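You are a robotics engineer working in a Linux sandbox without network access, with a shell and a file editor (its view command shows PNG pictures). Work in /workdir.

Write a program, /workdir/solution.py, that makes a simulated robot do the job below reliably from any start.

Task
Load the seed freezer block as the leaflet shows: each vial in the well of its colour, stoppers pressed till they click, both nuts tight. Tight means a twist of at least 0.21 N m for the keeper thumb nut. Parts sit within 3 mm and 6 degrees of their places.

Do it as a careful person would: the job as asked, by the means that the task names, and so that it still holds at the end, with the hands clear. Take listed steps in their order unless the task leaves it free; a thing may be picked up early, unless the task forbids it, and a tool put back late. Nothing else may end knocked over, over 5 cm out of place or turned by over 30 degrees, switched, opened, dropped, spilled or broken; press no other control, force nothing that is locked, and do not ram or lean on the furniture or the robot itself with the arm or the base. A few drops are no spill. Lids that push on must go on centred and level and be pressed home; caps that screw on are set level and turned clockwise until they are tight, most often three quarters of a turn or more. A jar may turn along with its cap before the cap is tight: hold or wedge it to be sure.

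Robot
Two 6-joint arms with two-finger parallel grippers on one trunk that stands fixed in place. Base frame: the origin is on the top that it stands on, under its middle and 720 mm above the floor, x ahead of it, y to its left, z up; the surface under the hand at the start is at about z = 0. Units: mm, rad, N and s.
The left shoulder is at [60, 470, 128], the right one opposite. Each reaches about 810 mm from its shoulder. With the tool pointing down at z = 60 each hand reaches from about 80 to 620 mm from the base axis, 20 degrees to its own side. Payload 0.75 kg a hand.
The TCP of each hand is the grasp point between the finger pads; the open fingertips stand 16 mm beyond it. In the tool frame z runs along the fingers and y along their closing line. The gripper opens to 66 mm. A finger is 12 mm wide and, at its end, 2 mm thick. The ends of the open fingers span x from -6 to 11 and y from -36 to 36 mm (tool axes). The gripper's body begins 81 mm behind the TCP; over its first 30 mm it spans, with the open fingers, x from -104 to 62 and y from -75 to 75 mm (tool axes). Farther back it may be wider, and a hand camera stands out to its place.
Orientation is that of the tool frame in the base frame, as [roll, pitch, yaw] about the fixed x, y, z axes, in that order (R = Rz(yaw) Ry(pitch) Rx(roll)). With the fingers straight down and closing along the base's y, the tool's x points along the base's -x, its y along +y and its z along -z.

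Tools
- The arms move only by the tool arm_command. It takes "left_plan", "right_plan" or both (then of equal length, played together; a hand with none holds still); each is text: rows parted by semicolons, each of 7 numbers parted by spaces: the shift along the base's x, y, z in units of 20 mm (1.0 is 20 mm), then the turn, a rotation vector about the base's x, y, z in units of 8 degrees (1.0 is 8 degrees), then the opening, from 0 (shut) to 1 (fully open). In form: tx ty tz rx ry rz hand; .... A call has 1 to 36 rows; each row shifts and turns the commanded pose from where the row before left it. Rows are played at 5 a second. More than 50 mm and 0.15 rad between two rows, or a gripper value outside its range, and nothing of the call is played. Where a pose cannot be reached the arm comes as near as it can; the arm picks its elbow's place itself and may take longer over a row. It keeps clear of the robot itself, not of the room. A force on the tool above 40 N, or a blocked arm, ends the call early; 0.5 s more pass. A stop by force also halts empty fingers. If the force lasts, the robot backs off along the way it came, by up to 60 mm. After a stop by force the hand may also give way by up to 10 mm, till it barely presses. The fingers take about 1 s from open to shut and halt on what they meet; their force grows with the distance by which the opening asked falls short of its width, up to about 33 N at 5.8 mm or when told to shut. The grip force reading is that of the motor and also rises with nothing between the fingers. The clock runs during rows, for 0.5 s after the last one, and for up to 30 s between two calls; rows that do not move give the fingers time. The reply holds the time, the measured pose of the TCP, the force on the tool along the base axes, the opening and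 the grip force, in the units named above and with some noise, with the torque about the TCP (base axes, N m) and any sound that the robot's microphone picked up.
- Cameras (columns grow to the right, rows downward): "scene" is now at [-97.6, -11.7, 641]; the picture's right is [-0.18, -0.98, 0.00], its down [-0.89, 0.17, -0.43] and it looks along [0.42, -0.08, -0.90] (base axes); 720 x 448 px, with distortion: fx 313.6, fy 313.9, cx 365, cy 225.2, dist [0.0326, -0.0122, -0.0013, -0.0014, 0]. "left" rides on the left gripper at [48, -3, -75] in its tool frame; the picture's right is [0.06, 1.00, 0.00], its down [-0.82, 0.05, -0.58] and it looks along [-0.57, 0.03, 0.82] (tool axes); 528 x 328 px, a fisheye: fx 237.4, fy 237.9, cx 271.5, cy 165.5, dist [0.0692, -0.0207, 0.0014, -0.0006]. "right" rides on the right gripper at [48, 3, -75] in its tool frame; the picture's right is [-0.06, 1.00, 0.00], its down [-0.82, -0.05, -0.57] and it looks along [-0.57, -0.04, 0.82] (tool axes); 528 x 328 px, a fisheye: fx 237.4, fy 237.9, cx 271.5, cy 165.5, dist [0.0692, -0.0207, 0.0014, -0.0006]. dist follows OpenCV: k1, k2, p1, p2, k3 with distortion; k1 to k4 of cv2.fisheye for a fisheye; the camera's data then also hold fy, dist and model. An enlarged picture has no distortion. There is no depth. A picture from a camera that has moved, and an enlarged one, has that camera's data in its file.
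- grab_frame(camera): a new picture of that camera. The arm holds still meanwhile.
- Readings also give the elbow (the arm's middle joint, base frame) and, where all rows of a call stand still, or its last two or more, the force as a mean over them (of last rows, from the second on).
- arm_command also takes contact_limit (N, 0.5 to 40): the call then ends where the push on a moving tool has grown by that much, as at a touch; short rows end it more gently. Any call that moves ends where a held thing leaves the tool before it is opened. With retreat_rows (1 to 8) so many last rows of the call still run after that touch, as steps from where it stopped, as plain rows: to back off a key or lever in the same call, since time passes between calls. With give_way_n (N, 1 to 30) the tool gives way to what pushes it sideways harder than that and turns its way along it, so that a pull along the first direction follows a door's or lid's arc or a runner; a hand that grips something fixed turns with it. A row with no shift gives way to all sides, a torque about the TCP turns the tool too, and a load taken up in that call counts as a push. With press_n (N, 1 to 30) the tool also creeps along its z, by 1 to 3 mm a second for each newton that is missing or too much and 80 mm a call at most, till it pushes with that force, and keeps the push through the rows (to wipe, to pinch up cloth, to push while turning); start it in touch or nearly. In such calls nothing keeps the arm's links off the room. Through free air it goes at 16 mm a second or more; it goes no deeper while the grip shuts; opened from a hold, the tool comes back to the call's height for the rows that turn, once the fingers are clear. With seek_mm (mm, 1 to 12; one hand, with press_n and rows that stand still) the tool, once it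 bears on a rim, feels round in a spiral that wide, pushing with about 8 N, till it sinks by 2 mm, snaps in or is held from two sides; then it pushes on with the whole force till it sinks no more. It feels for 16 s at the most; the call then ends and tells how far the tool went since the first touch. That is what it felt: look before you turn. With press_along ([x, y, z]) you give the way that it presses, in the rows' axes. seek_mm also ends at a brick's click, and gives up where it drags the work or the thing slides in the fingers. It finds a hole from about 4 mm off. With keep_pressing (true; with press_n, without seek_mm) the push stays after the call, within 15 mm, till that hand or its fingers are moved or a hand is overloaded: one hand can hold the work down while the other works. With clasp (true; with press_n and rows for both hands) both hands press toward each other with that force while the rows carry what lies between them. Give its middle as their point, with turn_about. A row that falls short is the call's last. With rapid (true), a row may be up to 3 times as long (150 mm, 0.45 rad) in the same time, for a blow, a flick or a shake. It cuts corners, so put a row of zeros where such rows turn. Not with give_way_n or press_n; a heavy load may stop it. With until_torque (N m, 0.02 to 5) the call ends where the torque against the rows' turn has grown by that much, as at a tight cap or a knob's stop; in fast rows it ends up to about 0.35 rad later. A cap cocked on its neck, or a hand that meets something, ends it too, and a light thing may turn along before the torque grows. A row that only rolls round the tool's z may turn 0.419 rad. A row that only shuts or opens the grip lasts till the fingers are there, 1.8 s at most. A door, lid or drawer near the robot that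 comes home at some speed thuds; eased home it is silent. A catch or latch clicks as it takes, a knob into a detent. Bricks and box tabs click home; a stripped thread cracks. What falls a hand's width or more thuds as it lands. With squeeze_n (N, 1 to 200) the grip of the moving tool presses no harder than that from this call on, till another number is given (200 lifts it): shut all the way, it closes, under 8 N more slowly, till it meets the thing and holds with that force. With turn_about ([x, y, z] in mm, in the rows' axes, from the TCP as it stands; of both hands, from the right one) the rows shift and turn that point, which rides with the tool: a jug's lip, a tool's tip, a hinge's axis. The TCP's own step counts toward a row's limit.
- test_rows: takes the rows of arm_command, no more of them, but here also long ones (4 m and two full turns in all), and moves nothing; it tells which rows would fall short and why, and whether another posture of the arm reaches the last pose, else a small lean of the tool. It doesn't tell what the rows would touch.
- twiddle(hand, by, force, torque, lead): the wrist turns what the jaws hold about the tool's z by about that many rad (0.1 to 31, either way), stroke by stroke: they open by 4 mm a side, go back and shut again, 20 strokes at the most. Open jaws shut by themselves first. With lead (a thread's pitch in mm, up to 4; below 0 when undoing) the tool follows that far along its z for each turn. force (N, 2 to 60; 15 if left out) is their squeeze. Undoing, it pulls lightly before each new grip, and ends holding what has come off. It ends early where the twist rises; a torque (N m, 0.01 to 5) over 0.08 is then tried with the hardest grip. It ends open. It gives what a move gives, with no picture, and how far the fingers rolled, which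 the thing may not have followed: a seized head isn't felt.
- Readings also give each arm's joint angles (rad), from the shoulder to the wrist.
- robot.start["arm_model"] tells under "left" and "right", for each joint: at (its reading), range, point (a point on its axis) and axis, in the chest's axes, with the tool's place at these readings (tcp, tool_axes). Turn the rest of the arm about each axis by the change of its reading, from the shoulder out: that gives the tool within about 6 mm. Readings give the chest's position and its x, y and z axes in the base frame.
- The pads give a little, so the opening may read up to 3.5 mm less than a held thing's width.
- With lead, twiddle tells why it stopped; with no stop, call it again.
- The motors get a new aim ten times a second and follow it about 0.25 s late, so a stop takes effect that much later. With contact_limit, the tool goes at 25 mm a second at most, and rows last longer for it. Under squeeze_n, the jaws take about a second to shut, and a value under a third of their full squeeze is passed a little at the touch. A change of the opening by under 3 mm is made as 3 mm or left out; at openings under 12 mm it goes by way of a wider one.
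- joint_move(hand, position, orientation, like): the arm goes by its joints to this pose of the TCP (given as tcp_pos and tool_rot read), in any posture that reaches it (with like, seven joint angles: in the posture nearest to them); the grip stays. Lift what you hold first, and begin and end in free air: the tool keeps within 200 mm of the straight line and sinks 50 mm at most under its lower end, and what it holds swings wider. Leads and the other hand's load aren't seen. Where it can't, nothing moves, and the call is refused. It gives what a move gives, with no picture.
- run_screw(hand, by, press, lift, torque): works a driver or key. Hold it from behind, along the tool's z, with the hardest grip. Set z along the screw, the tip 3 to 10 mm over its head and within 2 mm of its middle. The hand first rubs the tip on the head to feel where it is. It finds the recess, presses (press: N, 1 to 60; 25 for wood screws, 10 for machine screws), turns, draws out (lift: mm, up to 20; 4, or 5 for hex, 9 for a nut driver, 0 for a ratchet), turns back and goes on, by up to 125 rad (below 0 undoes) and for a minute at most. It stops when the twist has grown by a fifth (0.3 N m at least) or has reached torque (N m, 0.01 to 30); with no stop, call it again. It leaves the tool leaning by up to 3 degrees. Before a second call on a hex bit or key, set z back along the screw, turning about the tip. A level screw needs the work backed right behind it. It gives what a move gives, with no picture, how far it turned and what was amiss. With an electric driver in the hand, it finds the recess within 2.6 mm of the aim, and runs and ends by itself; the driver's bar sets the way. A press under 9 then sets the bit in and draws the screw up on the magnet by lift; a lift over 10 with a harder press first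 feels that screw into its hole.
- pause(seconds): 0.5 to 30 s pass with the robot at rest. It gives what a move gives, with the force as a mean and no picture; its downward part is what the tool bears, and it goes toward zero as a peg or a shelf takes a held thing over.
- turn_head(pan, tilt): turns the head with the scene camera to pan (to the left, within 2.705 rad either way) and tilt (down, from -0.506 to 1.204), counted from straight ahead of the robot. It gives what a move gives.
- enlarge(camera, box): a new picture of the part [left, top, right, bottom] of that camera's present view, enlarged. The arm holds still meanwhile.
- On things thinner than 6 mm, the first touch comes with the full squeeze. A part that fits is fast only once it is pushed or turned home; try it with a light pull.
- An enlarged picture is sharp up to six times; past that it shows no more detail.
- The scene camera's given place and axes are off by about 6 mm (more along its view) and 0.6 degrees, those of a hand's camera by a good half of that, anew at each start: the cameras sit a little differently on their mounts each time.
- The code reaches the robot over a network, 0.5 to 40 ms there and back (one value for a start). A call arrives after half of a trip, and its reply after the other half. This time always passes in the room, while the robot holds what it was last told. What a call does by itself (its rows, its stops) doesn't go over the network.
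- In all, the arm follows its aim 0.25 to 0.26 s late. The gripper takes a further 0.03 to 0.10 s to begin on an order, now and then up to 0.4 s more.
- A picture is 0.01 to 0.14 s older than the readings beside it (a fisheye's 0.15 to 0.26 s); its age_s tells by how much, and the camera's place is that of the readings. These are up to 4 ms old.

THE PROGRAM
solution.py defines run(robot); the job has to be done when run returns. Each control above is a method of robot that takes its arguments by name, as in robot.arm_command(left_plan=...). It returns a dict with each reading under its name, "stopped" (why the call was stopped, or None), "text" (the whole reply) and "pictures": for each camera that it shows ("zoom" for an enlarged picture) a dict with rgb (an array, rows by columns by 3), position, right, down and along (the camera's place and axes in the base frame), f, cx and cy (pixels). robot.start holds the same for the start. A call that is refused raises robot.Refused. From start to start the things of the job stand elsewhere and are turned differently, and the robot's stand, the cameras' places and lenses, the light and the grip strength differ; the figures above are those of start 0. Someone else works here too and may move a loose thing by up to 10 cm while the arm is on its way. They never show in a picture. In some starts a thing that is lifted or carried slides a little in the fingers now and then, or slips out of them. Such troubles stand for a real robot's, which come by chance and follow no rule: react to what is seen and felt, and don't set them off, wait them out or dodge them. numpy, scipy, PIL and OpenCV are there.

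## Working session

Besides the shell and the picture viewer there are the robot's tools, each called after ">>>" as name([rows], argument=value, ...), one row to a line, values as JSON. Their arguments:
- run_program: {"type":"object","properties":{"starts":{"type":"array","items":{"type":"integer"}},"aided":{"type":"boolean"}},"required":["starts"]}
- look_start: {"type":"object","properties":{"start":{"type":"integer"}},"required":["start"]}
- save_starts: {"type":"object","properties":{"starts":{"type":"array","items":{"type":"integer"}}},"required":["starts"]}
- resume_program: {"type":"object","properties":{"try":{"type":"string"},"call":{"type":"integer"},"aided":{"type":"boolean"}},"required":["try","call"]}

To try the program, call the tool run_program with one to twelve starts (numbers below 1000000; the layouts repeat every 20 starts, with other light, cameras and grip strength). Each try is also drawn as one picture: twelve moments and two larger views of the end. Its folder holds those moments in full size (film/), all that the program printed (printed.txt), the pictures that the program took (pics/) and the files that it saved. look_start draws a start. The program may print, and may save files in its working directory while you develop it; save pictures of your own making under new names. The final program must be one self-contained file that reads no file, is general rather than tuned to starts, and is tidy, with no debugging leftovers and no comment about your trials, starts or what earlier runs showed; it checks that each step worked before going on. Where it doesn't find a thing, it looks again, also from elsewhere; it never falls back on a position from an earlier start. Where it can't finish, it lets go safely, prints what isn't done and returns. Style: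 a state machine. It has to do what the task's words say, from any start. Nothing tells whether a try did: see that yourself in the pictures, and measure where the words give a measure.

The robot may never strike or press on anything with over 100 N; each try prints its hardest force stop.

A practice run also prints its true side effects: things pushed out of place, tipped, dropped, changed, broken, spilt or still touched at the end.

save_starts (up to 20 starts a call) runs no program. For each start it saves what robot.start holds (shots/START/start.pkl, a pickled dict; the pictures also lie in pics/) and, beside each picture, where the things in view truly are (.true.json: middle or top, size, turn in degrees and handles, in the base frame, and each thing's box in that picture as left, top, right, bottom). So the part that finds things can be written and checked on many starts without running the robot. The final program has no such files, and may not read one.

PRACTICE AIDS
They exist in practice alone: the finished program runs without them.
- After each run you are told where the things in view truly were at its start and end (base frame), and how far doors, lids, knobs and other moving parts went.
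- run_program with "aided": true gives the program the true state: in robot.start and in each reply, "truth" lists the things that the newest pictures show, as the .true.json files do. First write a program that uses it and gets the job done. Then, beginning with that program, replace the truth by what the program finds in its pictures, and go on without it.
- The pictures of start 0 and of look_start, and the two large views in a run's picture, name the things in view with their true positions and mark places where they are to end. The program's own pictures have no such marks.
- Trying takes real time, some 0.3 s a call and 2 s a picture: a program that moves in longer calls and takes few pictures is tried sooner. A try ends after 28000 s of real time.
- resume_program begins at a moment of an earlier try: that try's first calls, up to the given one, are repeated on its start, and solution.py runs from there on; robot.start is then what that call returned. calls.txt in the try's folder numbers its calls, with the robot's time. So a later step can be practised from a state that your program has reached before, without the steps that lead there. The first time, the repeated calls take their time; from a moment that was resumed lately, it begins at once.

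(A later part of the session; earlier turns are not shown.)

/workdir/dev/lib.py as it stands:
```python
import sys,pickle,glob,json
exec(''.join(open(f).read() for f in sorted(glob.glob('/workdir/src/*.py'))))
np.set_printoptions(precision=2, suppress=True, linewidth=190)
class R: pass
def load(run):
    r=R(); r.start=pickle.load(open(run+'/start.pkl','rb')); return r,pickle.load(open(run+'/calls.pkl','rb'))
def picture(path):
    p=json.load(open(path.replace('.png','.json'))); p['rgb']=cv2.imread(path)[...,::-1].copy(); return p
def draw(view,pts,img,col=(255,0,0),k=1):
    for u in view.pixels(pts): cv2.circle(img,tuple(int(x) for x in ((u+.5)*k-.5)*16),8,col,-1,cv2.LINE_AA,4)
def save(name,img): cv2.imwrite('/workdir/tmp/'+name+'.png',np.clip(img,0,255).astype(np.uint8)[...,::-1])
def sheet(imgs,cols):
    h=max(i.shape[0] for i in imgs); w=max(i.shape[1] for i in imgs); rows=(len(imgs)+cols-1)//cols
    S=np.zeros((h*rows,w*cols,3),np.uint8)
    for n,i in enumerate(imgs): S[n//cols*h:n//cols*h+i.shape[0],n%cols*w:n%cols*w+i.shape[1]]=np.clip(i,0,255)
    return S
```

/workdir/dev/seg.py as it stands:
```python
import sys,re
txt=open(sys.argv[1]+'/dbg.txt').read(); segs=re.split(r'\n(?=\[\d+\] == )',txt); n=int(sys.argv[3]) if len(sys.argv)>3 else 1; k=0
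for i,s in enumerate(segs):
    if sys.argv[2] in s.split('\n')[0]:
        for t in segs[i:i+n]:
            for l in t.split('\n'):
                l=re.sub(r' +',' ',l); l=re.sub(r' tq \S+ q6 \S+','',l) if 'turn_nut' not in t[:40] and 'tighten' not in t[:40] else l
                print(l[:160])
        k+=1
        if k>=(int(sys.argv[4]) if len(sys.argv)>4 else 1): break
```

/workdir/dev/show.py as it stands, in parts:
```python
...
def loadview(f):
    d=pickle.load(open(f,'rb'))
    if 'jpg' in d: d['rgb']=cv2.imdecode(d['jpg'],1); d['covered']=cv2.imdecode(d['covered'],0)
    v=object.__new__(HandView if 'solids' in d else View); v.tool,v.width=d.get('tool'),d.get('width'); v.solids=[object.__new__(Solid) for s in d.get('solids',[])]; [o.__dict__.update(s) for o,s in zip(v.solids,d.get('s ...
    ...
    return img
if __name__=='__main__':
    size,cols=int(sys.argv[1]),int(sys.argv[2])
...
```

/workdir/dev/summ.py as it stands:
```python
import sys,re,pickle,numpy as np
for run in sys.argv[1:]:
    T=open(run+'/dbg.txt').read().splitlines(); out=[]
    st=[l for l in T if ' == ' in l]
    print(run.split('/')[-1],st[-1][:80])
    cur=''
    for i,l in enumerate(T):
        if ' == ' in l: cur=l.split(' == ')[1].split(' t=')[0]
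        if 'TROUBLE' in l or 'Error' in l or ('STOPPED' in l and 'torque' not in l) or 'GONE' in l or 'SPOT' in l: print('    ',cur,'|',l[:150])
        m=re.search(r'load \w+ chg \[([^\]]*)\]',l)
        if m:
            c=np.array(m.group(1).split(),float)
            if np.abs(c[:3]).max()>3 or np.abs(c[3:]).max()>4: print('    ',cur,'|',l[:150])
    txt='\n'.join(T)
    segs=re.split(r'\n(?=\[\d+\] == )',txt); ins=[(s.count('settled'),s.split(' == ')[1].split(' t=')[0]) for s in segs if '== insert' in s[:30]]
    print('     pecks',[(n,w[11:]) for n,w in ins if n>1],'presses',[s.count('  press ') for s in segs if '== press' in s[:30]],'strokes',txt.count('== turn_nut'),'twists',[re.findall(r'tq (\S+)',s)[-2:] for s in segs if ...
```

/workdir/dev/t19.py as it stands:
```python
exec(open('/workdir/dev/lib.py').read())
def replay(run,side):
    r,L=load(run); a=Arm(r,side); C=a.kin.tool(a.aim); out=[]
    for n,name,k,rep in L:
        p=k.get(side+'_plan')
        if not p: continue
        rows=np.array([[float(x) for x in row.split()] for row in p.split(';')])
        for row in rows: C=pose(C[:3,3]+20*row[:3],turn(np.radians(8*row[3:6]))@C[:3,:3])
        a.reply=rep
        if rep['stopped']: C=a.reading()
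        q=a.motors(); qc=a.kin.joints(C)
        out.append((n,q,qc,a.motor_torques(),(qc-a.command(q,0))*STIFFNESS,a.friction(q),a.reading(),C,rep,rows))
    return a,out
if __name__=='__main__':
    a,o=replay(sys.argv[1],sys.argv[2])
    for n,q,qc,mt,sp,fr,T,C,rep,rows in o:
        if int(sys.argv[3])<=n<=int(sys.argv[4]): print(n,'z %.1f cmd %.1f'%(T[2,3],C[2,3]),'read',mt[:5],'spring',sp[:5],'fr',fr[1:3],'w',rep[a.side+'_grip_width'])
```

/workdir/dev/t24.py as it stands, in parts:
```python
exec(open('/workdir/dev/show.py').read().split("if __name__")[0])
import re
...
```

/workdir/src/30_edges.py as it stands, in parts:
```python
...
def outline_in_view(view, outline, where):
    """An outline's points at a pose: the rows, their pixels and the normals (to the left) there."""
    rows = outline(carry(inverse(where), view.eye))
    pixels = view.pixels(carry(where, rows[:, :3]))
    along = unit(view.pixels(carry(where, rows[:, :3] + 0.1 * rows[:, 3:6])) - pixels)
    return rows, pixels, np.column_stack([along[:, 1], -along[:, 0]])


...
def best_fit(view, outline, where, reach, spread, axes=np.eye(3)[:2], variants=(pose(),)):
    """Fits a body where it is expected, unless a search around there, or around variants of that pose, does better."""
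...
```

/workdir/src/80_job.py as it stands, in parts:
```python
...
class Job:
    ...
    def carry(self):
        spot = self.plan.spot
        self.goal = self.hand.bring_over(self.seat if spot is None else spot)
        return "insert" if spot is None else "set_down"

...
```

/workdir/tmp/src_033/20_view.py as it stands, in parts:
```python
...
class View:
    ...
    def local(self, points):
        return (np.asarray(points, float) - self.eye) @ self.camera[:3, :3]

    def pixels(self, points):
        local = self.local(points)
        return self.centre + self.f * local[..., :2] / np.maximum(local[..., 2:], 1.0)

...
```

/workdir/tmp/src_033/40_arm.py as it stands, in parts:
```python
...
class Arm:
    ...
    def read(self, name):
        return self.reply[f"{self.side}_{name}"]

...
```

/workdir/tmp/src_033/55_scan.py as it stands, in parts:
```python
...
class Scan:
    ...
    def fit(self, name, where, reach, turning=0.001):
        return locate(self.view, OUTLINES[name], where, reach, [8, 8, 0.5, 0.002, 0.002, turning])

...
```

>>> run_program(starts=[42,44,49,54,55,40,47,19], aided=true)

```text
start 42: the program ran to its end; ended at 140 s after 149 calls; force stops 0; side effects: none; picture: runs/034_start42/film.png
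truly, at the start (base frame, mm): seed freezer block middle [379.0, 124.0, 50.0], turned 174.0 degrees; seed vial middle [202.0, 287.0, 31.0], turned 97.0 degrees; seed vial middle [379.0, 1.0, 31.0], turned -102.0 degrees; seed vial middle [583.0, 108.0, 31.0], turned -102.0 degrees; seed vial middle [517.0, 451.0, 31.0], turned -82.0 degrees; seed vial middle [469.0, 243.0, 31.0], turned -81.0 degrees; seed vial middle [629.0, 314.0, 31.0], turned -49.0 degrees; seed vial middle [557.0, 293.0, 31.0], turned -78.0 degrees; silica gel cartridge middle [556.0, 397.0, 36.0], turned 8.0 degrees; keeper plate middle [485.0, -216.0, 12.0], turned 74.0 degrees; stopper middle [462.0, -29.0, 10.0], turned -164.0 degrees; stopper middle [225.0, 13.0, 10.0], turned -127.0 degrees; stopper middle [143.0, 66.0, 10.0], turned -156.0 degrees; stopper middle [368.0, -138.0, 10.0], turned 166.0 degrees; stopper middle [235.0, -102.0, 10.0], turned 72.0 degrees; stopper middle [309.0, -155.0, 10.0], turned 146.0 degrees
truly, at the end (base frame, mm): seed freezer block middle [379.0, 124.0, 50.0], turned 174.0 degrees; seed vial middle [202.0, 287.0, 31.0], turned 97.0 degrees; seed vial middle [379.0, 1.0, 31.0], turned -102.0 degrees; seed vial middle [583.0, 108.0, 31.0], turned -102.0 degrees; seed vial middle [517.0, 451.0, 31.0], turned -82.0 degrees; seed vial middle [469.0, 243.0, 31.0], turned -81.0 degrees; seed vial middle [629.0, 314.0, 31.0], turned -49.0 degrees; seed vial middle [557.0, 293.0, 31.0], turned -78.0 degrees; silica gel cartridge middle [556.0, 397.0, 36.0], turned 8.0 degrees; keeper plate middle [485.0, -216.0, 12.0], turned 74.0 degrees; stopper middle [462.0, -29.0, 10.0], turned -164.0 degrees; stopper middle [225.0, 13.0, 10.0], turned -127.0 degrees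; stopper middle [143.0, 66.0, 10.0], turned -156.0 degrees; stopper middle [368.0, -138.0, 10.0], turned 166.0 degrees; stopper middle [235.0, -102.0, 10.0], turned 72.0 degrees; stopper middle [309.0, -155.0, 10.0], turned 146.0 degrees
While fitting the keeper plate: neither hand can move the plate
While fitting the keeper plate: neither hand can move the plate
While fitting the keeper plate: neither hand can move the plate
While fitting the keeper plate: neither hand can move the plate
While fitting the keeper plate: neither hand can move the plate
While fitting the keeper plate: neither hand can move the plate
While fitting the keeper plate: neither hand can move the plate
While fitting the keeper plate: neither hand can move the plate
While fitting the keeper plate: neither hand can move the plate
While fitting the keeper plate: neither hand can move the plate
Not done: the keeper plate, the first nut, the second nut

start 44: the program ran to its end; ended at 1095 s after 645 calls; force stops 6, the hardest at 50 N; side effects: none; picture: runs/034_start44/film.png
truly, at the start (base frame, mm): seed freezer block middle [375.0, 76.0, 50.0], turned 172.0 degrees; seed vial middle [276.0, 424.0, 31.0], turned 120.0 degrees; seed vial middle [157.0, 88.0, 31.0], turned -83.0 degrees; seed vial middle [167.0, 245.0, 31.0], turned -173.0 degrees; seed vial middle [559.0, 122.0, 31.0], turned 15.0 degrees; seed vial middle [568.0, 223.0, 31.0], turned -105.0 degrees; seed vial middle [209.0, 82.0, 31.0], turned 33.0 degrees; seed vial middle [489.0, 253.0, 31.0], turned 0.0 degrees; silica gel cartridge middle [573.0, 282.0, 36.0], turned -164.0 degrees; keeper plate middle [559.0, -351.0, 12.0], turned 163.0 degrees; stopper middle [311.0, -285.0, 10.0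], turned -115.0 degrees; stopper middle [230.0, -134.0, 10.0], turned -29.0 degrees; stopper middle [223.0, -77.0, 10.0], turned 143.0 degrees; stopper middle [329.0, -192.0, 10.0], turned 109.0 degrees; stopper middle [551.0, -86.0, 10.0], turned 38.0 degrees; stopper middle [455.0, -95.0, 10.0], turned 35.0 degrees
truly, at the end (base frame, mm): seed freezer block middle [371.0, 83.0, 50.0], turned 174.0 degrees; seed vial middle [276.0, 424.0, 31.0], turned 120.0 degrees; seed vial middle [157.0, 88.0, 31.0], turned -83.0 degrees; seed vial middle [167.0, 245.0, 31.0], turned -173.0 degrees; seed vial middle [559.0, 122.0, 31.0], turned 15.0 degrees; seed vial middle [568.0, 223.0, 31.0], turned -105.0 degrees; seed vial middle [209.0, 82.0, 31.0], turned 33.0 degrees; seed vial middle [489.0, 253.0, 31.0], turned 0.0 degrees; silica gel cartridge middle [573.0, 282.0, 36.0], turned -164.0 degrees; keeper plate middle [370.0, 83.0, 96.0], turned -5.0 degrees; stopper middle [311.0, -285.0, 10.0], turned -115.0 degrees; stopper middle [230.0, -134.0, 10.0], turned -29.0 degrees; stopper middle [223.0, -77.0, 10.0], turned 143.0 degrees; stopper middle [329.0, -192.0, 10.0], turned 109.0 degrees; stopper middle [551.0, -86.0, 10.0], turned 38.0 degrees; stopper middle [455.0, -95.0, 10.0], turned 35.0 degrees
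While fitting the keeper plate: the fingers don't get round the nut
While fitting the keeper plate: the fingers don't get round the nut
While fitting the keeper plate: the fingers don't get round the nut
While fitting the keeper plate: the fingers don't get round the nut
While fitting the keeper plate: the fingers don't get round the nut
While fitting the keeper plate: the fingers don't get round the nut
The block is loaded.

start 49: the program ran to its end; ended at 738 s after 369 calls; force stops 1, the hardest at 40 N; side effects: none; picture: runs/034_start49/film.png
truly, at the start (base frame, mm): seed freezer block middle [370.0, 89.0, 50.0], turned -81.0 degrees; seed vial middle [274.0, 285.0, 31.0], turned -155.0 degrees; seed vial middle [128.0, 275.0, 31.0], turned -124.0 degrees; seed vial middle [509.0, 492.0, 31.0], turned 139.0 degrees; seed vial middle [580.0, 357.0, 31.0], turned 108.0 degrees; seed vial middle [162.0, 105.0, 31.0], turned -98.0 degrees; seed vial middle [519.0, 80.0, 31.0], turned 35.0 degrees; seed vial middle [350.0, 513.0, 31.0], turned -155.0 degrees; silica gel cartridge middle [442.0, 404.0, 36.0], turned -82.0 degrees; keeper plate middle [489.0, -256.0, 12.0], turned -47.0 degrees; stopper middle [518.0, -16.0, 10.0], turned -89.0 degrees; stopper middle [193.0, -163.0, 10.0], turned 22.0 degrees; stopper middle [307.0, -92.0, 10.0], turned -42.0 degrees; stopper middle [253.0, 34.0, 10.0], turned -46.0 degrees; stopper middle [242.0, 156.0, 10.0], turned 144.0 degrees; stopper middle [538.0, -79.0, 10.0], turned -109.0 degrees
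truly, at the end (base frame, mm): seed freezer block middle [366.0, 87.0, 50.0], turned -83.0 degrees; seed vial middle [274.0, 285.0, 31.0], turned -155.0 degrees; seed vial middle [128.0, 275.0, 31.0], turned -124.0 degrees; seed vial middle [509.0, 492.0, 31.0], turned 139.0 degrees; seed vial middle [580.0, 357.0, 31.0], turned 108.0 degrees; seed vial middle [162.0, 105.0, 31.0], turned -98.0 degrees; seed vial middle [519.0, 80.0, 31.0], turned 35.0 degrees; seed vial middle [350.0, 513.0, 31.0], turned -155.0 degrees; silica gel cartridge middle [442.0, 404.0, 36.0], turned -82.0 degrees; keeper plate middle [367.0, 87.0, 96.0], turned -83.0 degrees; stopper middle [518.0, -16.0, 10.0], turned -89.0 degrees; stopper middle [193.0, -163.0, 10.0], turned 22.0 degrees; stopper middle [307.0, -92.0, 10.0], turned -42.0 degrees; stopper middle [253.0, 34.0, 10.0], turned -46.0 degrees; stopper middle [242.0, 156.0, 10.0], turned 144.0 degrees; stopper middle [538.0, -79.0, 10.0], turned -109.0 degrees
While fitting the second nut: the right arm was stopped: stopped in row 5 (right hand): the force on the tool passed its limit at 40 N (the readings are from after the stop); the commanded pose is now the measured one
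The block is loaded.

start 54: the program ran to its end; ended at 804 s after 440 calls; force stops 0; side effects: none; picture: runs/034_start54/film.png
truly, at the start (base frame, mm): seed freezer block middle [344.0, 10.0, 50.0], turned -13.0 degrees; seed vial middle [263.0, 152.0, 31.0], turned 139.0 degrees; seed vial middle [113.0, 125.0, 31.0], turned 144.0 degrees; seed vial middle [143.0, 351.0, 31.0], turned -86.0 degrees; seed vial middle [464.0, 304.0, 31.0], turned -54.0 degrees; seed vial middle [176.0, 140.0, 31.0], turned 103.0 degrees; seed vial middle [330.0, 136.0, 31.0], turned -131.0 degrees; seed vial middle [411.0, 382.0, 31.0], turned 18.0 degrees; silica gel cartridge middle [434.0, 132.0, 36.0], turned 70.0 degrees; keeper plate middle [505.0, -231.0, 12.0], turned 82.0 degrees; stopper middle [135.0, -163.0, 10.0], turned -94.0 degrees; stopper middle [272.0, -223.0, 10.0], turned 16.0 degrees; stopper middle [367.0, -257.0, 10.0], turned -134.0 degrees; stopper middle [333.0, -156.0, 10.0], turned 107.0 degrees; stopper middle [159.0, -287.0, 10.0], turned -119.0 degrees; stopper middle [245.0, -318.0, 10.0], turned 115.0 degrees
truly, at the end (base frame, mm): seed freezer block middle [344.0, 8.0, 50.0], turned -14.0 degrees; seed vial middle [263.0, 152.0, 31.0], turned 139.0 degrees; seed vial middle [113.0, 125.0, 31.0], turned 144.0 degrees; seed vial middle [143.0, 351.0, 31.0], turned -86.0 degrees; seed vial middle [464.0, 304.0, 31.0], turned -54.0 degrees; seed vial middle [176.0, 140.0, 31.0], turned 103.0 degrees; seed vial middle [330.0, 136.0, 31.0], turned -131.0 degrees; seed vial middle [411.0, 382.0, 31.0], turned 18.0 degrees; silica gel cartridge middle [434.0, 132.0, 36.0], turned 70.0 degrees; keeper plate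 middle [343.0, 8.0, 96.0], turned -14.0 degrees; stopper middle [135.0, -163.0, 10.0], turned -94.0 degrees; stopper middle [272.0, -223.0, 10.0], turned 16.0 degrees; stopper middle [367.0, -257.0, 10.0], turned -134.0 degrees; stopper middle [333.0, -156.0, 10.0], turned 107.0 degrees; stopper middle [159.0, -287.0, 10.0], turned -119.0 degrees; stopper middle [245.0, -318.0, 10.0], turned 115.0 degrees
The block is loaded.

start 55: the program ran to its end; ended at 861 s after 485 calls; force stops 0; side effects: none; picture: runs/034_start55/film.png
truly, at the start (base frame, mm): seed freezer block middle [375.0, -22.0, 50.0], turned 0.0 degrees; seed vial middle [424.0, 324.0, 31.0], turned 131.0 degrees; seed vial middle [388.0, 142.0, 31.0], turned -123.0 degrees; seed vial middle [477.0, 113.0, 31.0], turned 7.0 degrees; seed vial middle [472.0, 328.0, 31.0], turned -166.0 degrees; seed vial middle [480.0, 68.0, 31.0], turned 1.0 degrees; seed vial middle [309.0, 433.0, 31.0], turned -100.0 degrees; seed vial middle [156.0, 40.0, 31.0], turned 43.0 degrees; silica gel cartridge middle [371.0, 81.0, 36.0], turned 92.0 degrees; keeper plate middle [496.0, -288.0, 12.0], turned 5.0 degrees; stopper middle [123.0, -63.0, 10.0], turned 31.0 degrees; stopper middle [118.0, -113.0, 10.0], turned 174.0 degrees; stopper middle [337.0, -180.0, 10.0], turned 134.0 degrees; stopper middle [305.0, -370.0, 10.0], turned 72.0 degrees; stopper middle [337.0, 129.0, 10.0], turned 61.0 degrees; stopper middle [463.0, -181.0, 10.0], turned 33.0 degrees
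truly, at the end (base frame, mm): seed freezer block middle [375.0, -27.0, 50.0], turned -2.0 degrees; seed vial middle [424.0, 324.0, 31.0], turned 131.0 degrees; seed vial middle [388.0, 142.0, 31.0], turned -123.0 degrees; seed vial middle [477.0, 113.0, 31.0], turned 7.0 degrees; seed vial middle [472.0, 328.0, 31.0], turned -166.0 degrees; seed vial middle [480.0, 68.0, 31.0], turned 1.0 degrees; seed vial middle [309.0, 433.0, 31.0], turned -100.0 degrees; seed vial middle [156.0, 40.0, 31.0], turned 43.0 degrees; silica gel cartridge middle [371.0, 81.0, 36.0], turned 92.0 degrees; keeper plate middle [374.0, -28.0, 96.0], turned -2.0 degrees; stopper middle [123.0, -63.0, 10.0], turned 31.0 degrees; stopper middle [118.0, -113.0, 10.0], turned 174.0 degrees; stopper middle [337.0, -180.0, 10.0], turned 134.0 degrees; stopper middle [305.0, -370.0, 10.0], turned 72.0 degrees; stopper middle [337.0, 129.0, 10.0], turned 61.0 degrees; stopper middle [463.0, -181.0, 10.0], turned 33.0 degrees
The block is loaded.

start 40: the program ran to its end; ended at 783 s after 395 calls; force stops 0; side effects: none; picture: runs/034_start40/film.png
truly, at the start (base frame, mm): seed freezer block middle [317.0, -83.0, 50.0], turned 109.0 degrees; seed vial middle [486.0, -145.0, 31.0], turned -50.0 degrees; seed vial middle [318.0, 388.0, 31.0], turned -95.0 degrees; seed vial middle [548.0, 189.0, 31.0], turned -68.0 degrees; seed vial middle [198.0, 148.0, 31.0], turned -114.0 degrees; seed vial middle [420.0, 309.0, 31.0], turned 73.0 degrees; seed vial middle [459.0, -5.0, 31.0], turned -104.0 degrees; seed vial middle [137.0, 196.0, 31.0], turned 137.0 degrees; silica gel cartridge middle [472.0, 137.0, 36.0], turned 101.0 degrees; keeper plate middle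 [573.0, -390.0, 12.0], turned -150.0 degrees; stopper middle [207.0, -434.0, 10.0], turned 174.0 degrees; stopper middle [540.0, -147.0, 10.0], turned -80.0 degrees; stopper middle [251.0, -261.0, 10.0], turned 67.0 degrees; stopper middle [260.0, -351.0, 10.0], turned -11.0 degrees; stopper middle [389.0, -361.0, 10.0], turned -118.0 degrees; stopper middle [382.0, -272.0, 10.0], turned 165.0 degrees
truly, at the end (base frame, mm): seed freezer block middle [316.0, -83.0, 50.0], turned 109.0 degrees; seed vial middle [486.0, -145.0, 31.0], turned -50.0 degrees; seed vial middle [318.0, 388.0, 31.0], turned -95.0 degrees; seed vial middle [548.0, 189.0, 31.0], turned -68.0 degrees; seed vial middle [198.0, 148.0, 31.0], turned -114.0 degrees; seed vial middle [420.0, 309.0, 31.0], turned 73.0 degrees; seed vial middle [459.0, -5.0, 31.0], turned -104.0 degrees; seed vial middle [137.0, 196.0, 31.0], turned 137.0 degrees; silica gel cartridge middle [472.0, 137.0, 36.0], turned 101.0 degrees; keeper plate middle [316.0, -84.0, 96.0], turned -71.0 degrees; stopper middle [207.0, -434.0, 10.0], turned 174.0 degrees; stopper middle [540.0, -147.0, 10.0], turned -80.0 degrees; stopper middle [251.0, -261.0, 10.0], turned 67.0 degrees; stopper middle [260.0, -351.0, 10.0], turned -11.0 degrees; stopper middle [389.0, -361.0, 10.0], turned -118.0 degrees; stopper middle [382.0, -272.0, 10.0], turned 165.0 degrees
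The block is loaded.

start 47: the program ran to its end; ended at 712 s after 342 calls; force stops 0; side effects: none; picture: runs/034_start47/film.png
truly, at the start (base frame, mm): seed freezer block middle [430.0, -28.0, 50.0], turned -62.0 degrees; seed vial middle [180.0, 300.0, 31.0], turned -165.0 degrees; seed vial middle [451.0, 238.0, 31.0], turned 106.0 degrees; seed vial middle [272.0, 374.0, 31.0], turned 139.0 degrees; seed vial middle [270.0, 151.0, 31.0], turned -84.0 degrees; seed vial middle [154.0, 57.0, 31.0], turned -11.0 degrees; seed vial middle [258.0, 36.0, 31.0], turned 130.0 degrees; seed vial middle [274.0, -70.0, 31.0], turned 15.0 degrees; silica gel cartridge middle [178.0, 239.0, 36.0], turned -30.0 degrees; keeper plate middle [584.0, -383.0, 12.0], turned 31.0 degrees; stopper middle [161.0, -155.0, 10.0], turned 98.0 degrees; stopper middle [255.0, -241.0, 10.0], turned 68.0 degrees; stopper middle [279.0, -121.0, 10.0], turned 59.0 degrees; stopper middle [211.0, -109.0, 10.0], turned 92.0 degrees; stopper middle [234.0, -290.0, 10.0], turned 7.0 degrees; stopper middle [355.0, -310.0, 10.0], turned 141.0 degrees
truly, at the end (base frame, mm): seed freezer block middle [428.0, -29.0, 50.0], turned -63.0 degrees; seed vial middle [180.0, 300.0, 31.0], turned -165.0 degrees; seed vial middle [451.0, 238.0, 31.0], turned 106.0 degrees; seed vial middle [272.0, 374.0, 31.0], turned 139.0 degrees; seed vial middle [270.0, 151.0, 31.0], turned -84.0 degrees; seed vial middle [154.0, 57.0, 31.0], turned -11.0 degrees; seed vial middle [258.0, 36.0, 31.0], turned 130.0 degrees; seed vial middle [274.0, -70.0, 31.0], turned 15.0 degrees; silica gel cartridge middle [178.0, 239.0, 36.0], turned -30.0 degrees; keeper plate middle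 [429.0, -30.0, 96.0], turned 117.0 degrees; stopper middle [161.0, -155.0, 10.0], turned 98.0 degrees; stopper middle [255.0, -241.0, 10.0], turned 68.0 degrees; stopper middle [279.0, -121.0, 10.0], turned 59.0 degrees; stopper middle [211.0, -109.0, 10.0], turned 92.0 degrees; stopper middle [234.0, -290.0, 10.0], turned 7.0 degrees; stopper middle [355.0, -310.0, 10.0], turned 141.0 degrees
The block is loaded.

start 19: the program ran to its end; ended at 722 s after 342 calls; force stops 0; side effects: none; picture: runs/034_start19/film.png
truly, at the start (base frame, mm): seed freezer block middle [330.0, 130.0, 50.0], turned -90.0 degrees; seed vial middle [545.0, 91.0, 31.0], turned 43.0 degrees; seed vial middle [211.0, 257.0, 31.0], turned 76.0 degrees; seed vial middle [539.0, 258.0, 31.0], turned 111.0 degrees; seed vial middle [516.0, 141.0, 31.0], turned 76.0 degrees; seed vial middle [240.0, -1.0, 31.0], turned 138.0 degrees; seed vial middle [153.0, 83.0, 31.0], turned -40.0 degrees; seed vial middle [418.0, 349.0, 31.0], turned 49.0 degrees; silica gel cartridge middle [430.0, 419.0, 36.0], turned 171.0 degrees; keeper plate middle [497.0, -151.0, 12.0], turned -84.0 degrees; stopper middle [426.0, 168.0, 10.0], turned 177.0 degrees; stopper middle [263.0, -118.0, 10.0], turned 116.0 degrees; stopper middle [184.0, -94.0, 10.0], turned 28.0 degrees; stopper middle [114.0, -226.0, 10.0], turned 93.0 degrees; stopper middle [132.0, 137.0, 10.0], turned 10.0 degrees; stopper middle [163.0, -15.0, 10.0], turned 89.0 degrees
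truly, at the end (base frame, mm): seed freezer block middle [325.0, 132.0, 50.0], turned -92.0 degrees; seed vial middle [545.0, 91.0, 31.0], turned 43.0 degrees; seed vial middle [211.0, 257.0, 31.0], turned 76.0 degrees; seed vial middle [539.0, 258.0, 31.0], turned 111.0 degrees; seed vial middle [516.0, 141.0, 31.0], turned 76.0 degrees; seed vial middle [240.0, -1.0, 31.0], turned 138.0 degrees; seed vial middle [153.0, 83.0, 31.0], turned -40.0 degrees; seed vial middle [418.0, 349.0, 31.0], turned 49.0 degrees; silica gel cartridge middle [430.0, 419.0, 36.0], turned 171.0 degrees; keeper plate middle [325.0, 131.0, 96.0], turned -92.0 degrees; stopper middle [426.0, 168.0, 10.0], turned 177.0 degrees; stopper middle [263.0, -118.0, 10.0], turned 116.0 degrees; stopper middle [184.0, -94.0, 10.0], turned 28.0 degrees; stopper middle [114.0, -226.0, 10.0], turned 93.0 degrees; stopper middle [132.0, 137.0, 10.0], turned 10.0 degrees; stopper middle [163.0, -15.0, 10.0], turned 89.0 degrees
The block is loaded.
```

```bash
cd /workdir && python3 dev/summ.py runs/034_start{44,49,54,55,40,47,19} | cut -c1-200; grep -h "  stud" runs/034_start*/dbg.txt; python3 dev/show.py 216 5 runs/034_start*/v_*_stud.pkl
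```

```text
034_start44 [644] == finish  t=1090 cpu 57 real 1035
     choose the keeper plate | [47]   plan left 10.9 tilt 0.52 [550.93  50.6    7.47] SPOT [150. -60.]
     grasp the keeper plate | [56] STOPPED arm_command stopped in row 2 (left hand): the force on the tool passed its limit at 50 N (the readings are from after the stop); the comm
     grasp the keeper plate | [58] TROUBLE the fingers don't get round the nut
     choose the keeper plate | [72]   plan left 12.8 tilt -0.42 [550.99  50.56   7.47] SPOT [222. -12.]
     grasp the keeper plate | [82] STOPPED arm_command stopped in row 3 (left hand): the force on the tool passed its limit at 46 N (the readings are from after the stop); the comm
     grasp the keeper plate | [83] TROUBLE the fingers don't get round the nut
     choose the keeper plate | [96]   plan left 16.5 tilt -0.52 [550.99  50.58   7.47] SPOT [102.  36.]
     grasp the keeper plate | [107] STOPPED arm_command stopped in row 3 (left hand): the force on the tool passed its limit at 40 N (the readings are from after the stop); the com
     grasp the keeper plate | [109] TROUBLE the fingers don't get round the nut
     choose the keeper plate | [124]   plan left 16.8 tilt 0.52 [550.99  50.59   7.47] SPOT [150. -60.]
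     grasp the keeper plate | [134] STOPPED arm_command stopped in row 2 (left hand): the force on the tool passed its limit at 42 N (the readings are from after the stop); the com
     grasp the keeper plate | [135] TROUBLE the fingers don't get round the nut
     choose the keeper plate | [148]   plan left 16.5 tilt -0.52 [551.04  50.42   7.44] SPOT [102.  36.]
     grasp the keeper plate | [158] STOPPED arm_command stopped in row 4 (left hand): the force on the tool passed its limit at 41 N (the readings are from after the stop); the com
     grasp the keeper plate | [160] TROUBLE the fingers don't get round the nut
     choose the keeper plate | [175]   plan left 21.0 tilt -0.52 [551.04  50.41   7.44] SPOT [102.  36.]
     grasp the keeper plate | [186] STOPPED arm_command stopped in row 3 (left hand): the force on the tool passed its limit at 49 N (the readings are from after the stop); the com
     grasp the keeper plate | [188] TROUBLE the fingers don't get round the nut
     choose the keeper plate | [203]   plan left 21.1 tilt -0.52 [551.04  50.39   7.43] SPOT [102.  36.]
     choose the keeper plate | [223]   plan right 6.6 tilt 0.00 [ 560.56 -352.73   10.96] SPOT [ 126. -180.]
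     pecks [(4, 'first nut')] presses [] strokes 28 twists [['0.35', '0.37'], ['0.42', '0.43']]
034_start49 [368] == finish  t=732 cpu 24 real 697
     regrip the second nut | [247] STOPPED arm_command stopped in row 5 (right hand): the force on the tool passed its limit at 40 N (the readings are from after the stop); the co
     regrip the second nut | [247] TROUBLE the right arm was stopped: stopped in row 5 (right hand): the force on the tool passed its limit at 40 N (the readings are from after th
     pecks [] presses [] strokes 21 twists [['0.45', '0.41'], ['0.43', '0.43']]
034_start54 [438] == finish  t=798 cpu 27 real 761
     pecks [] presses [] strokes 29 twists [['0.42', '0.49'], ['0.39', '0.36']]
034_start55 [484] == finish  t=855 cpu 28 real 804
     pecks [] presses [] strokes 31 twists [['0.39', '0.42'], ['0.33', '0.38']]
034_start40 [393] == finish  t=775 cpu 26 real 713
     choose the first nut | [89]   plan left 3.6 tilt 0.15 [560.69 252.09   7.47] SPOT [150. -36.]
     pecks [(2, 'keeper plate'), (4, 'second nut')] presses [] strokes 16 twists [['0.40', '0.42'], ['0.39', '0.48']]
034_start47 [341] == finish  t=707 cpu 24 real 677
     choose the second nut | [211]   plan left 3.9 tilt 0.00 [524.24 304.74   7.47] SPOT [198. -12.]
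     pecks [(2, 'keeper plate')] presses [] strokes 16 twists [['0.43', '0.42'], ['0.40', '0.43']]
034_start19 [340] == finish  t=714 cpu 23 real 682
     pecks [(4, 'keeper plate')] presses [] strokes 16 twists [['0.45', '0.49'], ['0.47', '0.42']]
[123]   stud [-0.22  0.69 -0.  ] 0.63 50
[236]   stud [ 0.1  -0.07 -0.  ] 0.77 54
[125]   stud [ 0.09 -0.91 -0.  ] 0.77 61
[253]   stud [ 0.31 -1.05  0.  ] 0.72 58
[266]   stud [ 0.79  0.69 -0.  ] 0.70 57
[276]   stud [-0.39 -0.27 -0.  ] 0.70 57
[290]   stud [ 0.22 -0.07 -0.  ] 0.73 59
[287]   stud [ 0.8  -0.11  0.  ] 0.89 72
[297]   stud [ 0.46  0.09 -0.  ] 0.85 68
[309]   stud [-0.4  -0.17 -0.  ] 0.88 71
[319]   stud [ 0.58  0.04 -0.  ] 0.88 71
[550]   stud [-0.87  0.17 -0.  ] 0.81 63
[101]   stud [ 1.15 -1.05 -0.  ] 0.75 60
[247]   stud [ 0.18  0.31 -0.  ] 0.75 60
[97]   stud [ 0.26  1.24 -0.  ] 0.82 65
[207]   stud [ 0.04  0.53 -0.  ] 0.72 58
[93]   stud [ 0.17  0.07 -0.  ] 0.67 53
[210]   stud [-0.14  1.14  0.  ] 0.80 65
[99]   stud [-0.1  -0.33 -0.  ] 0.69 55
[223]   stud [-1.48  0.47  0.  ] 0.79 64
```

View /workdir/tmp/a.png

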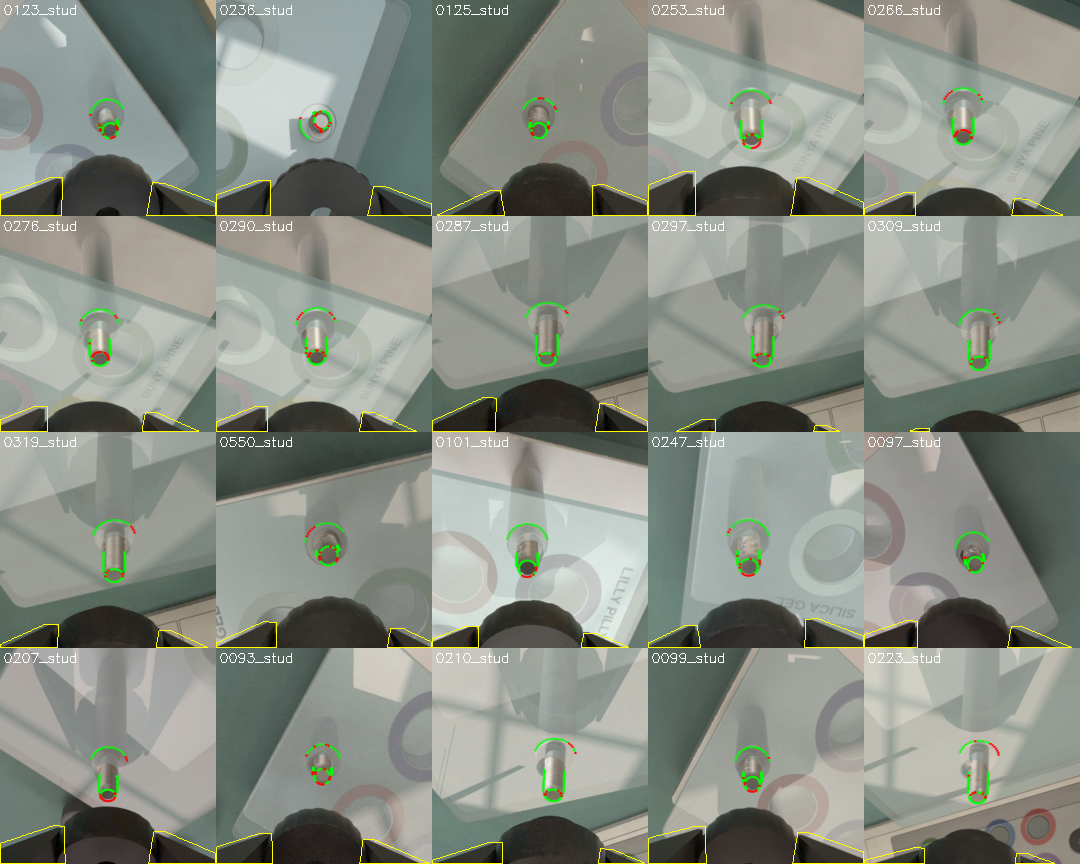

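```bash
cd /workdir && cat > dev/t25.py <<'EOF'
exec(open('/workdir/dev/show.py').read().split("if __name__")[0])
ims=[]
for f in sys.argv[1:]:
    v,d=loadview(f); fit=best_fit(v,stud_outline,d['where'],8,[8,8,.01,.001,.001,.001]); w=fit.pose
    c=v.pixels(carry(w,[0,0,92])); sc=v.f/v.local(carry(w,[0,0,94]))[2]; h=11*sc; k=108/h
    M=np.array([[k,0,108-k*c[0]],[0,k,108-k*c[1]]]); im=cv2.warpAffine(d['rgb'],M,(216,216),flags=cv2.INTER_CUBIC)
    rows,px,n=outline_in_view(v,stud_outline,w)
    for u in px[::2]: cv2.circle(im,tuple(int(x) for x in (M@[*u,1])*16),6,(0,255,0),-1,cv2.LINE_AA,4)
    cv2.putText(im,'%s %.1f %.2f'%(f[14:17]+f[-13:-9],sc,fit.share),(2,12),0,.4,(255,255,0),1); ims.append(im)
save('a',sheet(ims,5))
EOF
python3 dev/t25.py runs/034_start*/v_*_stud.pkl; cp tmp/a.png tmp/b.png; python3 dev/seg.py runs/034_start44 "approach the keeper" 2 | cut -c1-170;  python3 dev/show.py 360 3 $(ls runs/034_start44/v_00[45]*_{scan,find}.pkl | head -6)
```

```text
[47] == approach the keeper plate t=88 cpu 13 real 79
[49] scan 18 -> 18 
[49] == grasp the keeper plate t=96 cpu 13 real 85
[51] find nut off [ 0.61 -0.5 -0.95 0. ] at [551.03 49.06 -1.1 ] 0.97 136 
[56] STOPPED arm_command stopped in row 2 (left hand): the force on the tool passed its limit at 50 N (the readings are from after the stop); the commanded pose
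[57] settled [ 6.05 -2.23 15.85] q [-0.71 1. 0.88 0.04 0.72 -0.17]
[58] find nut off [-0.52 0.07 0.57 -0. ] at [550.51 49.13 -0.53] 0.97 136 
[58] TROUBLE the fingers don't get round the nut
```

View /workdir/tmp/b.png

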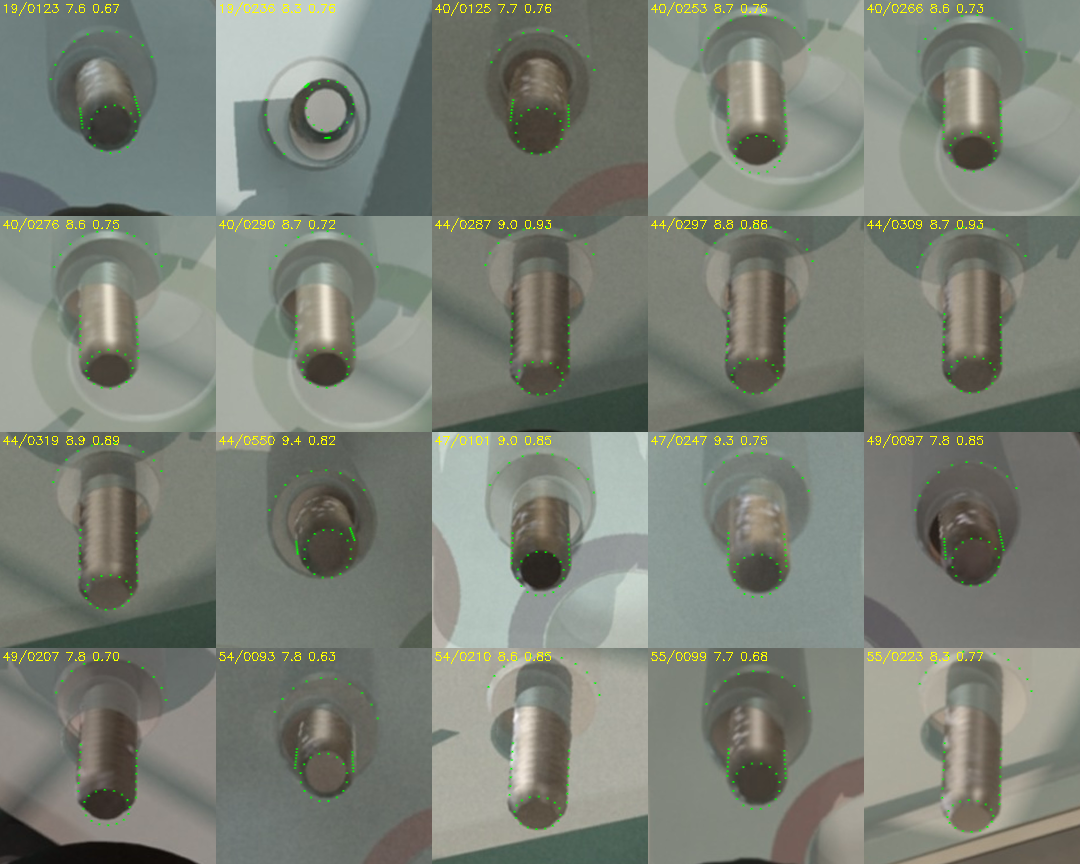

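View /workdir/tmp/a.png

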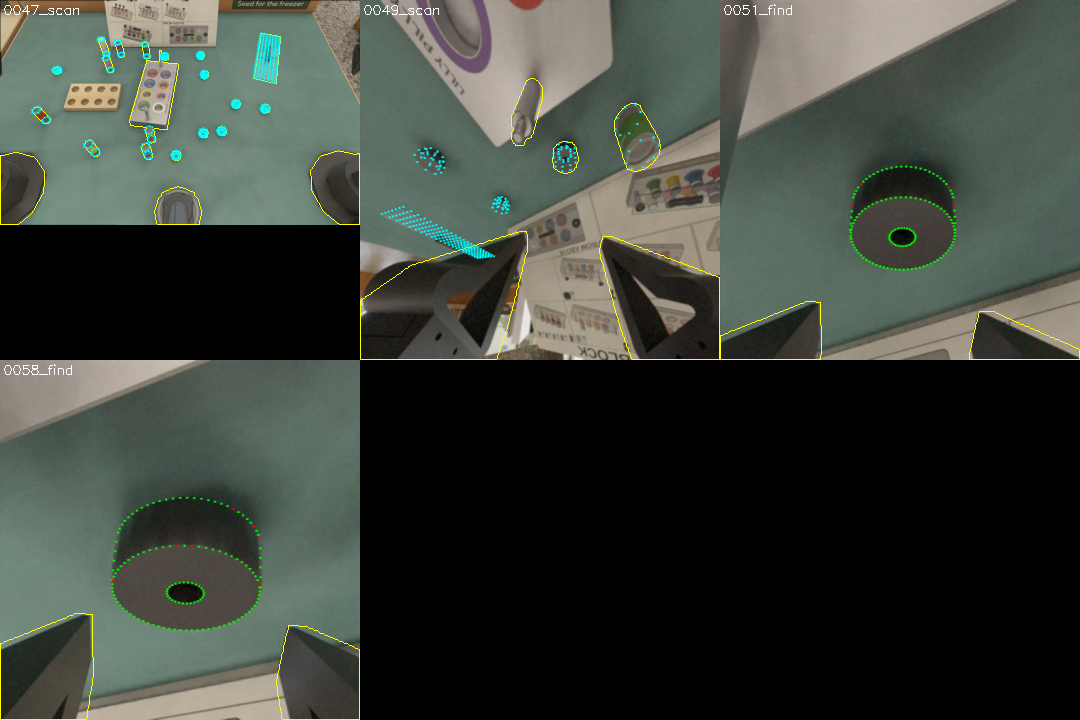

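```bash
cd /workdir && grep -n -B8 -A12 "STOPPED.*40 N" runs/034_start49/dbg.txt | cut -c1-170 | sed 's/  */ /g'; python3 dev/t19.py runs/034_start49 right 243 248 | cut -c1-200; python3 dev/seg.py runs/034_start19 "insert the keeper" 1 | cut -c1-130;  python3 dev/seg.py runs/034_start40 "insert the second nut" 1 | cut -c1-130
```

```text
145-[235] push -1.0 22 miss [ 0.69 -1.31 -0.28] load [381. -23.52 94.47] F [-15.1, -28.3, -1.4] tq -0.05 q6 1.61 
146-[235] == regrip the second nut t=478 cpu 20 real 435
147-[239] find nut off [-1.7 0.58 -0.31 -0. ] at [379.97 -22.05 94.16] 0.94 130 
148-[242] settled [-0.39 -0.11 -0.9 ] q [ 0.91 0.92 0.66 0.13 1.49 -1.37]
149-[243] find nut off [ 0.04 -0.1 0.57 0. ] at [379.94 -22.15 94.72] 0.99 135 
150-[244] == turn_nut the second nut t=493 cpu 20 real 446
151-[245] push -1.0 22 miss [ 0. -1.13 -0.4 ] load [379.73 -23.8 93.86] F [-15.6, -26.6, -1.5] tq 0.04 q6 1.62 
152-[245] == regrip the second nut t=498 cpu 20 real 455
153:[247] STOPPED arm_command stopped in row 5 (right hand): the force on the tool passed its limit at 40 N (the readings are from after the stop); the commanded pose is 
154-[247] TROUBLE the right arm was stopped: stopped in row 5 (right hand): the force on the tool passed its limit at 40 N (the readings are from after the stop); the com
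155-[247] == recover the second nut t=501 cpu 20 real 458
156-[249] == check the second nut t=507 cpu 20 real 461
157-[250] find nut off [-0.89 -0.87 4.03 -0. ] at [378.75 -23.04 93.53] 0.96 134 
158-[250] == regrip the second nut t=507 cpu 20 real 462
159-[252] find nut off [ 0.2 -0.44 0.09 -0. ] at [378.34 -23.29 93.62] 0.94 129 
160-[257] settled [-0.43 0.12 -0.97] q [ 0.97 0.96 0.58 -0.02 1.56 -0.51]
161-[258] find nut off [ 0.04 -0.12 0.51 -0. ] at [378.23 -23.35 94.13] 0.99 134 
162-[259] == turn_nut the second nut t=517 cpu 21 real 470
163-[260] push -1.0 24 miss [-0.23 -1.02 -0.29] load [377.48 -24.41 93.34] F [16.6, 21.2, 6.7] tq 0.02 q6 2.63 
164-[260] == regrip the second nut t=522 cpu 21 real 478
165-[264] find nut off [-1.18 0.19 -0.28 -0. ] at [377.81 -23.27 93.06] 0.92 126 
244 z 114.9 cmd 143.4 read [-0.13 -4.5  -0.08 -0.09 -0.36] spring [-0.28 -2.9   0.07  0.02 -0.15] fr [2.62 1.3 ] w 26.8
245 z 114.5 cmd 123.3 read [ 0.27  6.17  0.56 -0.05  0.6 ] spring [ 0.22  2.21 -0.48  0.16 -0.43] fr [2.65 1.3 ] w 26.8
246 z 116.7 cmd 123.3 read [ 0.44  3.2  -0.93  0.07  0.23] spring [ 0.13  1.95  1.84  0.17 -1.08] fr [2.65 1.3 ] w 38.7
247 z 138.9 cmd 138.9 read [ 0.19  3.26  1.59  0.08 -0.28] spring [0.   3.72 1.39 0.   0.  ] fr [2.62 1.3 ] w 38.7
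248 z 159.8 cmd 183.1 read [-0.31 -3.46  1.06  0.09 -0.15] spring [-0.28 -3.85  5.02 -0.13 -1.5 ] fr [2.43 1.3 ] w 38.7
[65] == insert the keeper plate t=116 cpu 13 real 97
[67] load plate chg [ 0.03 -0.04 -0.12 0.04 0.11] grip pt [1.64 0.33 8.14] lean 0.1 z 115.3 0.63 107 w 13.2
[70] settled [ 0.36 0.1 -0.7 ] q [ 1.04 0.96 0.66 0.39 1. -0.57]
[71] push -0.5 3 miss [0.43 0.16 2.02] load [329.65 130.81 98.91] F [5.1, 8.1, 6.5] 
[72] push -1.5 2 miss [0.6 0.45 3.49] load [329.76 131.3 98.91] F [10.9, 17.5, 6.9] 
[73] push -3.5 2 miss [0.69 0.55 3.92] load [329.95 131.42 98.84] F [11.8, 16.7, 14.1] 
[75] load plate chg [-0.05 -0.01 -0.16 0.07 0.75] grip pt [1.6 0.3 8.38] lean 1.2 z 112.5 0.67 114 w 13.2
[80] settled [-1.06 -1.3 -1.37] q [ 1.04 0.95 0.69 0.41 0.98 -0.57]
[81] push -0.5 2 miss [-0.28 -0.91 1.86] load [328.86 129.77 98.76] F [5.9, 9.3, 9.1] 
[82] push -1.5 2 miss [-0.09 -0.81 3.26] load [329.05 129.92 98.66] F [2.6, 3.7, 11.1] 
[83] push -3.5 2 miss [ 0.28 -0.11 3.95] load [329.47 130.78 98.89] F [5.9, 8.3, 16.1] 
[85] load plate chg [-0.08 -0.17 0. -0.14 0.63] grip pt [1.51 0.17 8.44] lean 1.4 z 108.9 0.70 121 w 13.2
[90] settled [0.36 0.74 3.46] q [ 1.03 0.94 0.7 0.42 0.97 -0.6 ]
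[91] push -0.5 4 miss [0.83 0.26 3.14] load [330.15 130.16 100.08] F [4.8, 5.7, 7.4] 
[92] push -1.5 2 miss [0.91 0.56 3.25] load [330.2 130.49 98.69] F [8.2, 8.0, 11.3] 
[93] push -3.5 2 miss [1. 0.56 3.74] load [330.29 130.57 98.7 ] F [-2.5, -4.3, 7.1] 
[95] load plate chg [-0.25 -0.37 0.21 1.3 0.7 ] grip pt [ 1.41 -0.58 8.25] lean 1.5 z 110.4 0.70 119 w 13.2
[97] settled [-0.36 -0.19 -0.26] q [ 1.04 0.93 0.73 0.41 0.93 -0.6 ]
[98] push -0.5 3 miss [-0.36 0.13 2.15] load [328.83 131.98 99.08] F [0.7, 1.9, 0.9] 
[99] push -1.5 2 miss [-0.47 0.43 1.14] load [328.71 132.26 96.57] F [3.6, 6.1, 5.5] 
[100] push -3.5 1 miss [-0.56 0.34 -3.48] load [328.56 132.01 91.42] F [-6.0, -5.5, 1.5] 
[101] push -1.5 3 miss [-0.45 1.26 0.53] load [328.71 132.11 83.96] F [5.6, 11.3, 0.0] 
[249] == insert the second nut t=491 cpu 22 real 435
[253] stud [ 0.31 -1.05 0. ] 0.72 58
[255] load nut chg [ 0.05 0. -0.04 0.01 -0.03] grip pt [-0.91 -0.12 8.02] lean 0.7 z 106.2 0.97 135 w 25.9
[259] settled [-0.09 0.37 -0.75] q [-1.13 0.49 1.37 -0.01 0.95 -0.21]
[260] push -0.5 3 miss [-0.51 0.74 2.37] load [272.65 27.43 99.36] F [0.1, -0.5, 6.0] 
[261] push -1.5 2 miss [-0.53 0.83 2.97] load [272.62 27.53 98.46] F [2.9, -2.2, 13.1] 
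[262] push -3.5 2 miss [-0.54 0.59 3.37] load [272.68 27.24 98.38] F [4.0, -4.2, 18.0] 
[266] stud [ 0.79 0.69 -0. ] 0.70 57
[268] load nut chg [-0.05 0. 0.03 0.02 0.04] grip pt [-0.89 -0.13 7.97] lean 0.3 z 107.7 0.98 136 w 25.9
[269] settled [-0.38 -0.38 1.27] q [-1.13 0.48 1.37 -0.01 0.96 -0.22]
[270] push -0.5 3 miss [-0.56 0.59 1.68] load [271.74 27.72 98.7 ] F [0.9, -1.8, 9.4] 
[271] push -1.5 2 miss [-0.12 -0.99 3.16] load [272.29 26.03 98.71] F [-0.4, 1.4, 5.5] 
[272] push -3.5 2 miss [-0.14 -0.98 3.53] load [272.22 26.05 98.57] F [-2.3, 3.2, 5.0] 
[276] stud [-0.39 -0.27 -0. ] 0.70 57
[278] load nut chg [-0.01 -0.01 0.01 -0.03 -0.02] grip pt [-0.87 -0.13 7.96] lean 0.5 z 107.1 0.95 132 w 25.9
[283] settled [ 0.3 -1.22 0.2 ] q [-1.13 0.48 1.37 -0.01 0.95 -0.21]
[284] push -0.5 3 miss [-0.53 0.55 1.79] load [271.82 28.4 98.8 ] F [3.7, -5.7, 14.0] 
[285] push -1.5 2 miss [-0.55 0.4 3.19] load [271.87 28.2 98.72] F [0.0, 1.5, 10.1] 
[286] push -3.5 2 miss [-0.44 0.22 3.7 ] load [271.97 28.04 98.72] F [-6.1, 12.5, 6.8] 
[290] stud [ 0.22 -0.07 -0. ] 0.73 59
[292] load nut chg [-0.01 0.01 0.03 0.03 -0.04] grip pt [-0.87 -0.13 7.92] lean 0.7 z 107.6 0.96 134 w 25.9
[297] settled [ 0.13 -1.76 2.33] q [-1.13 0.49 1.36 -0.01 0.96 -0.2 ]
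[298] push -0.5 4 miss [-0.12 -0.11 -0.02] load [272.96 26.13 96.99] F [1.5, -3.5, 6.2] 
[299] push -1.5 1 miss [ 0.21 0.07 -0.73] load [273.29 26.31 94.78] F [0.8, -4.3, 8.7] 
[300] push -1.5 1 miss [ 0.49 -0.87 1.11] load [273.2 26.28 94.82] F [5.5, -13.4, 8.6] 
```

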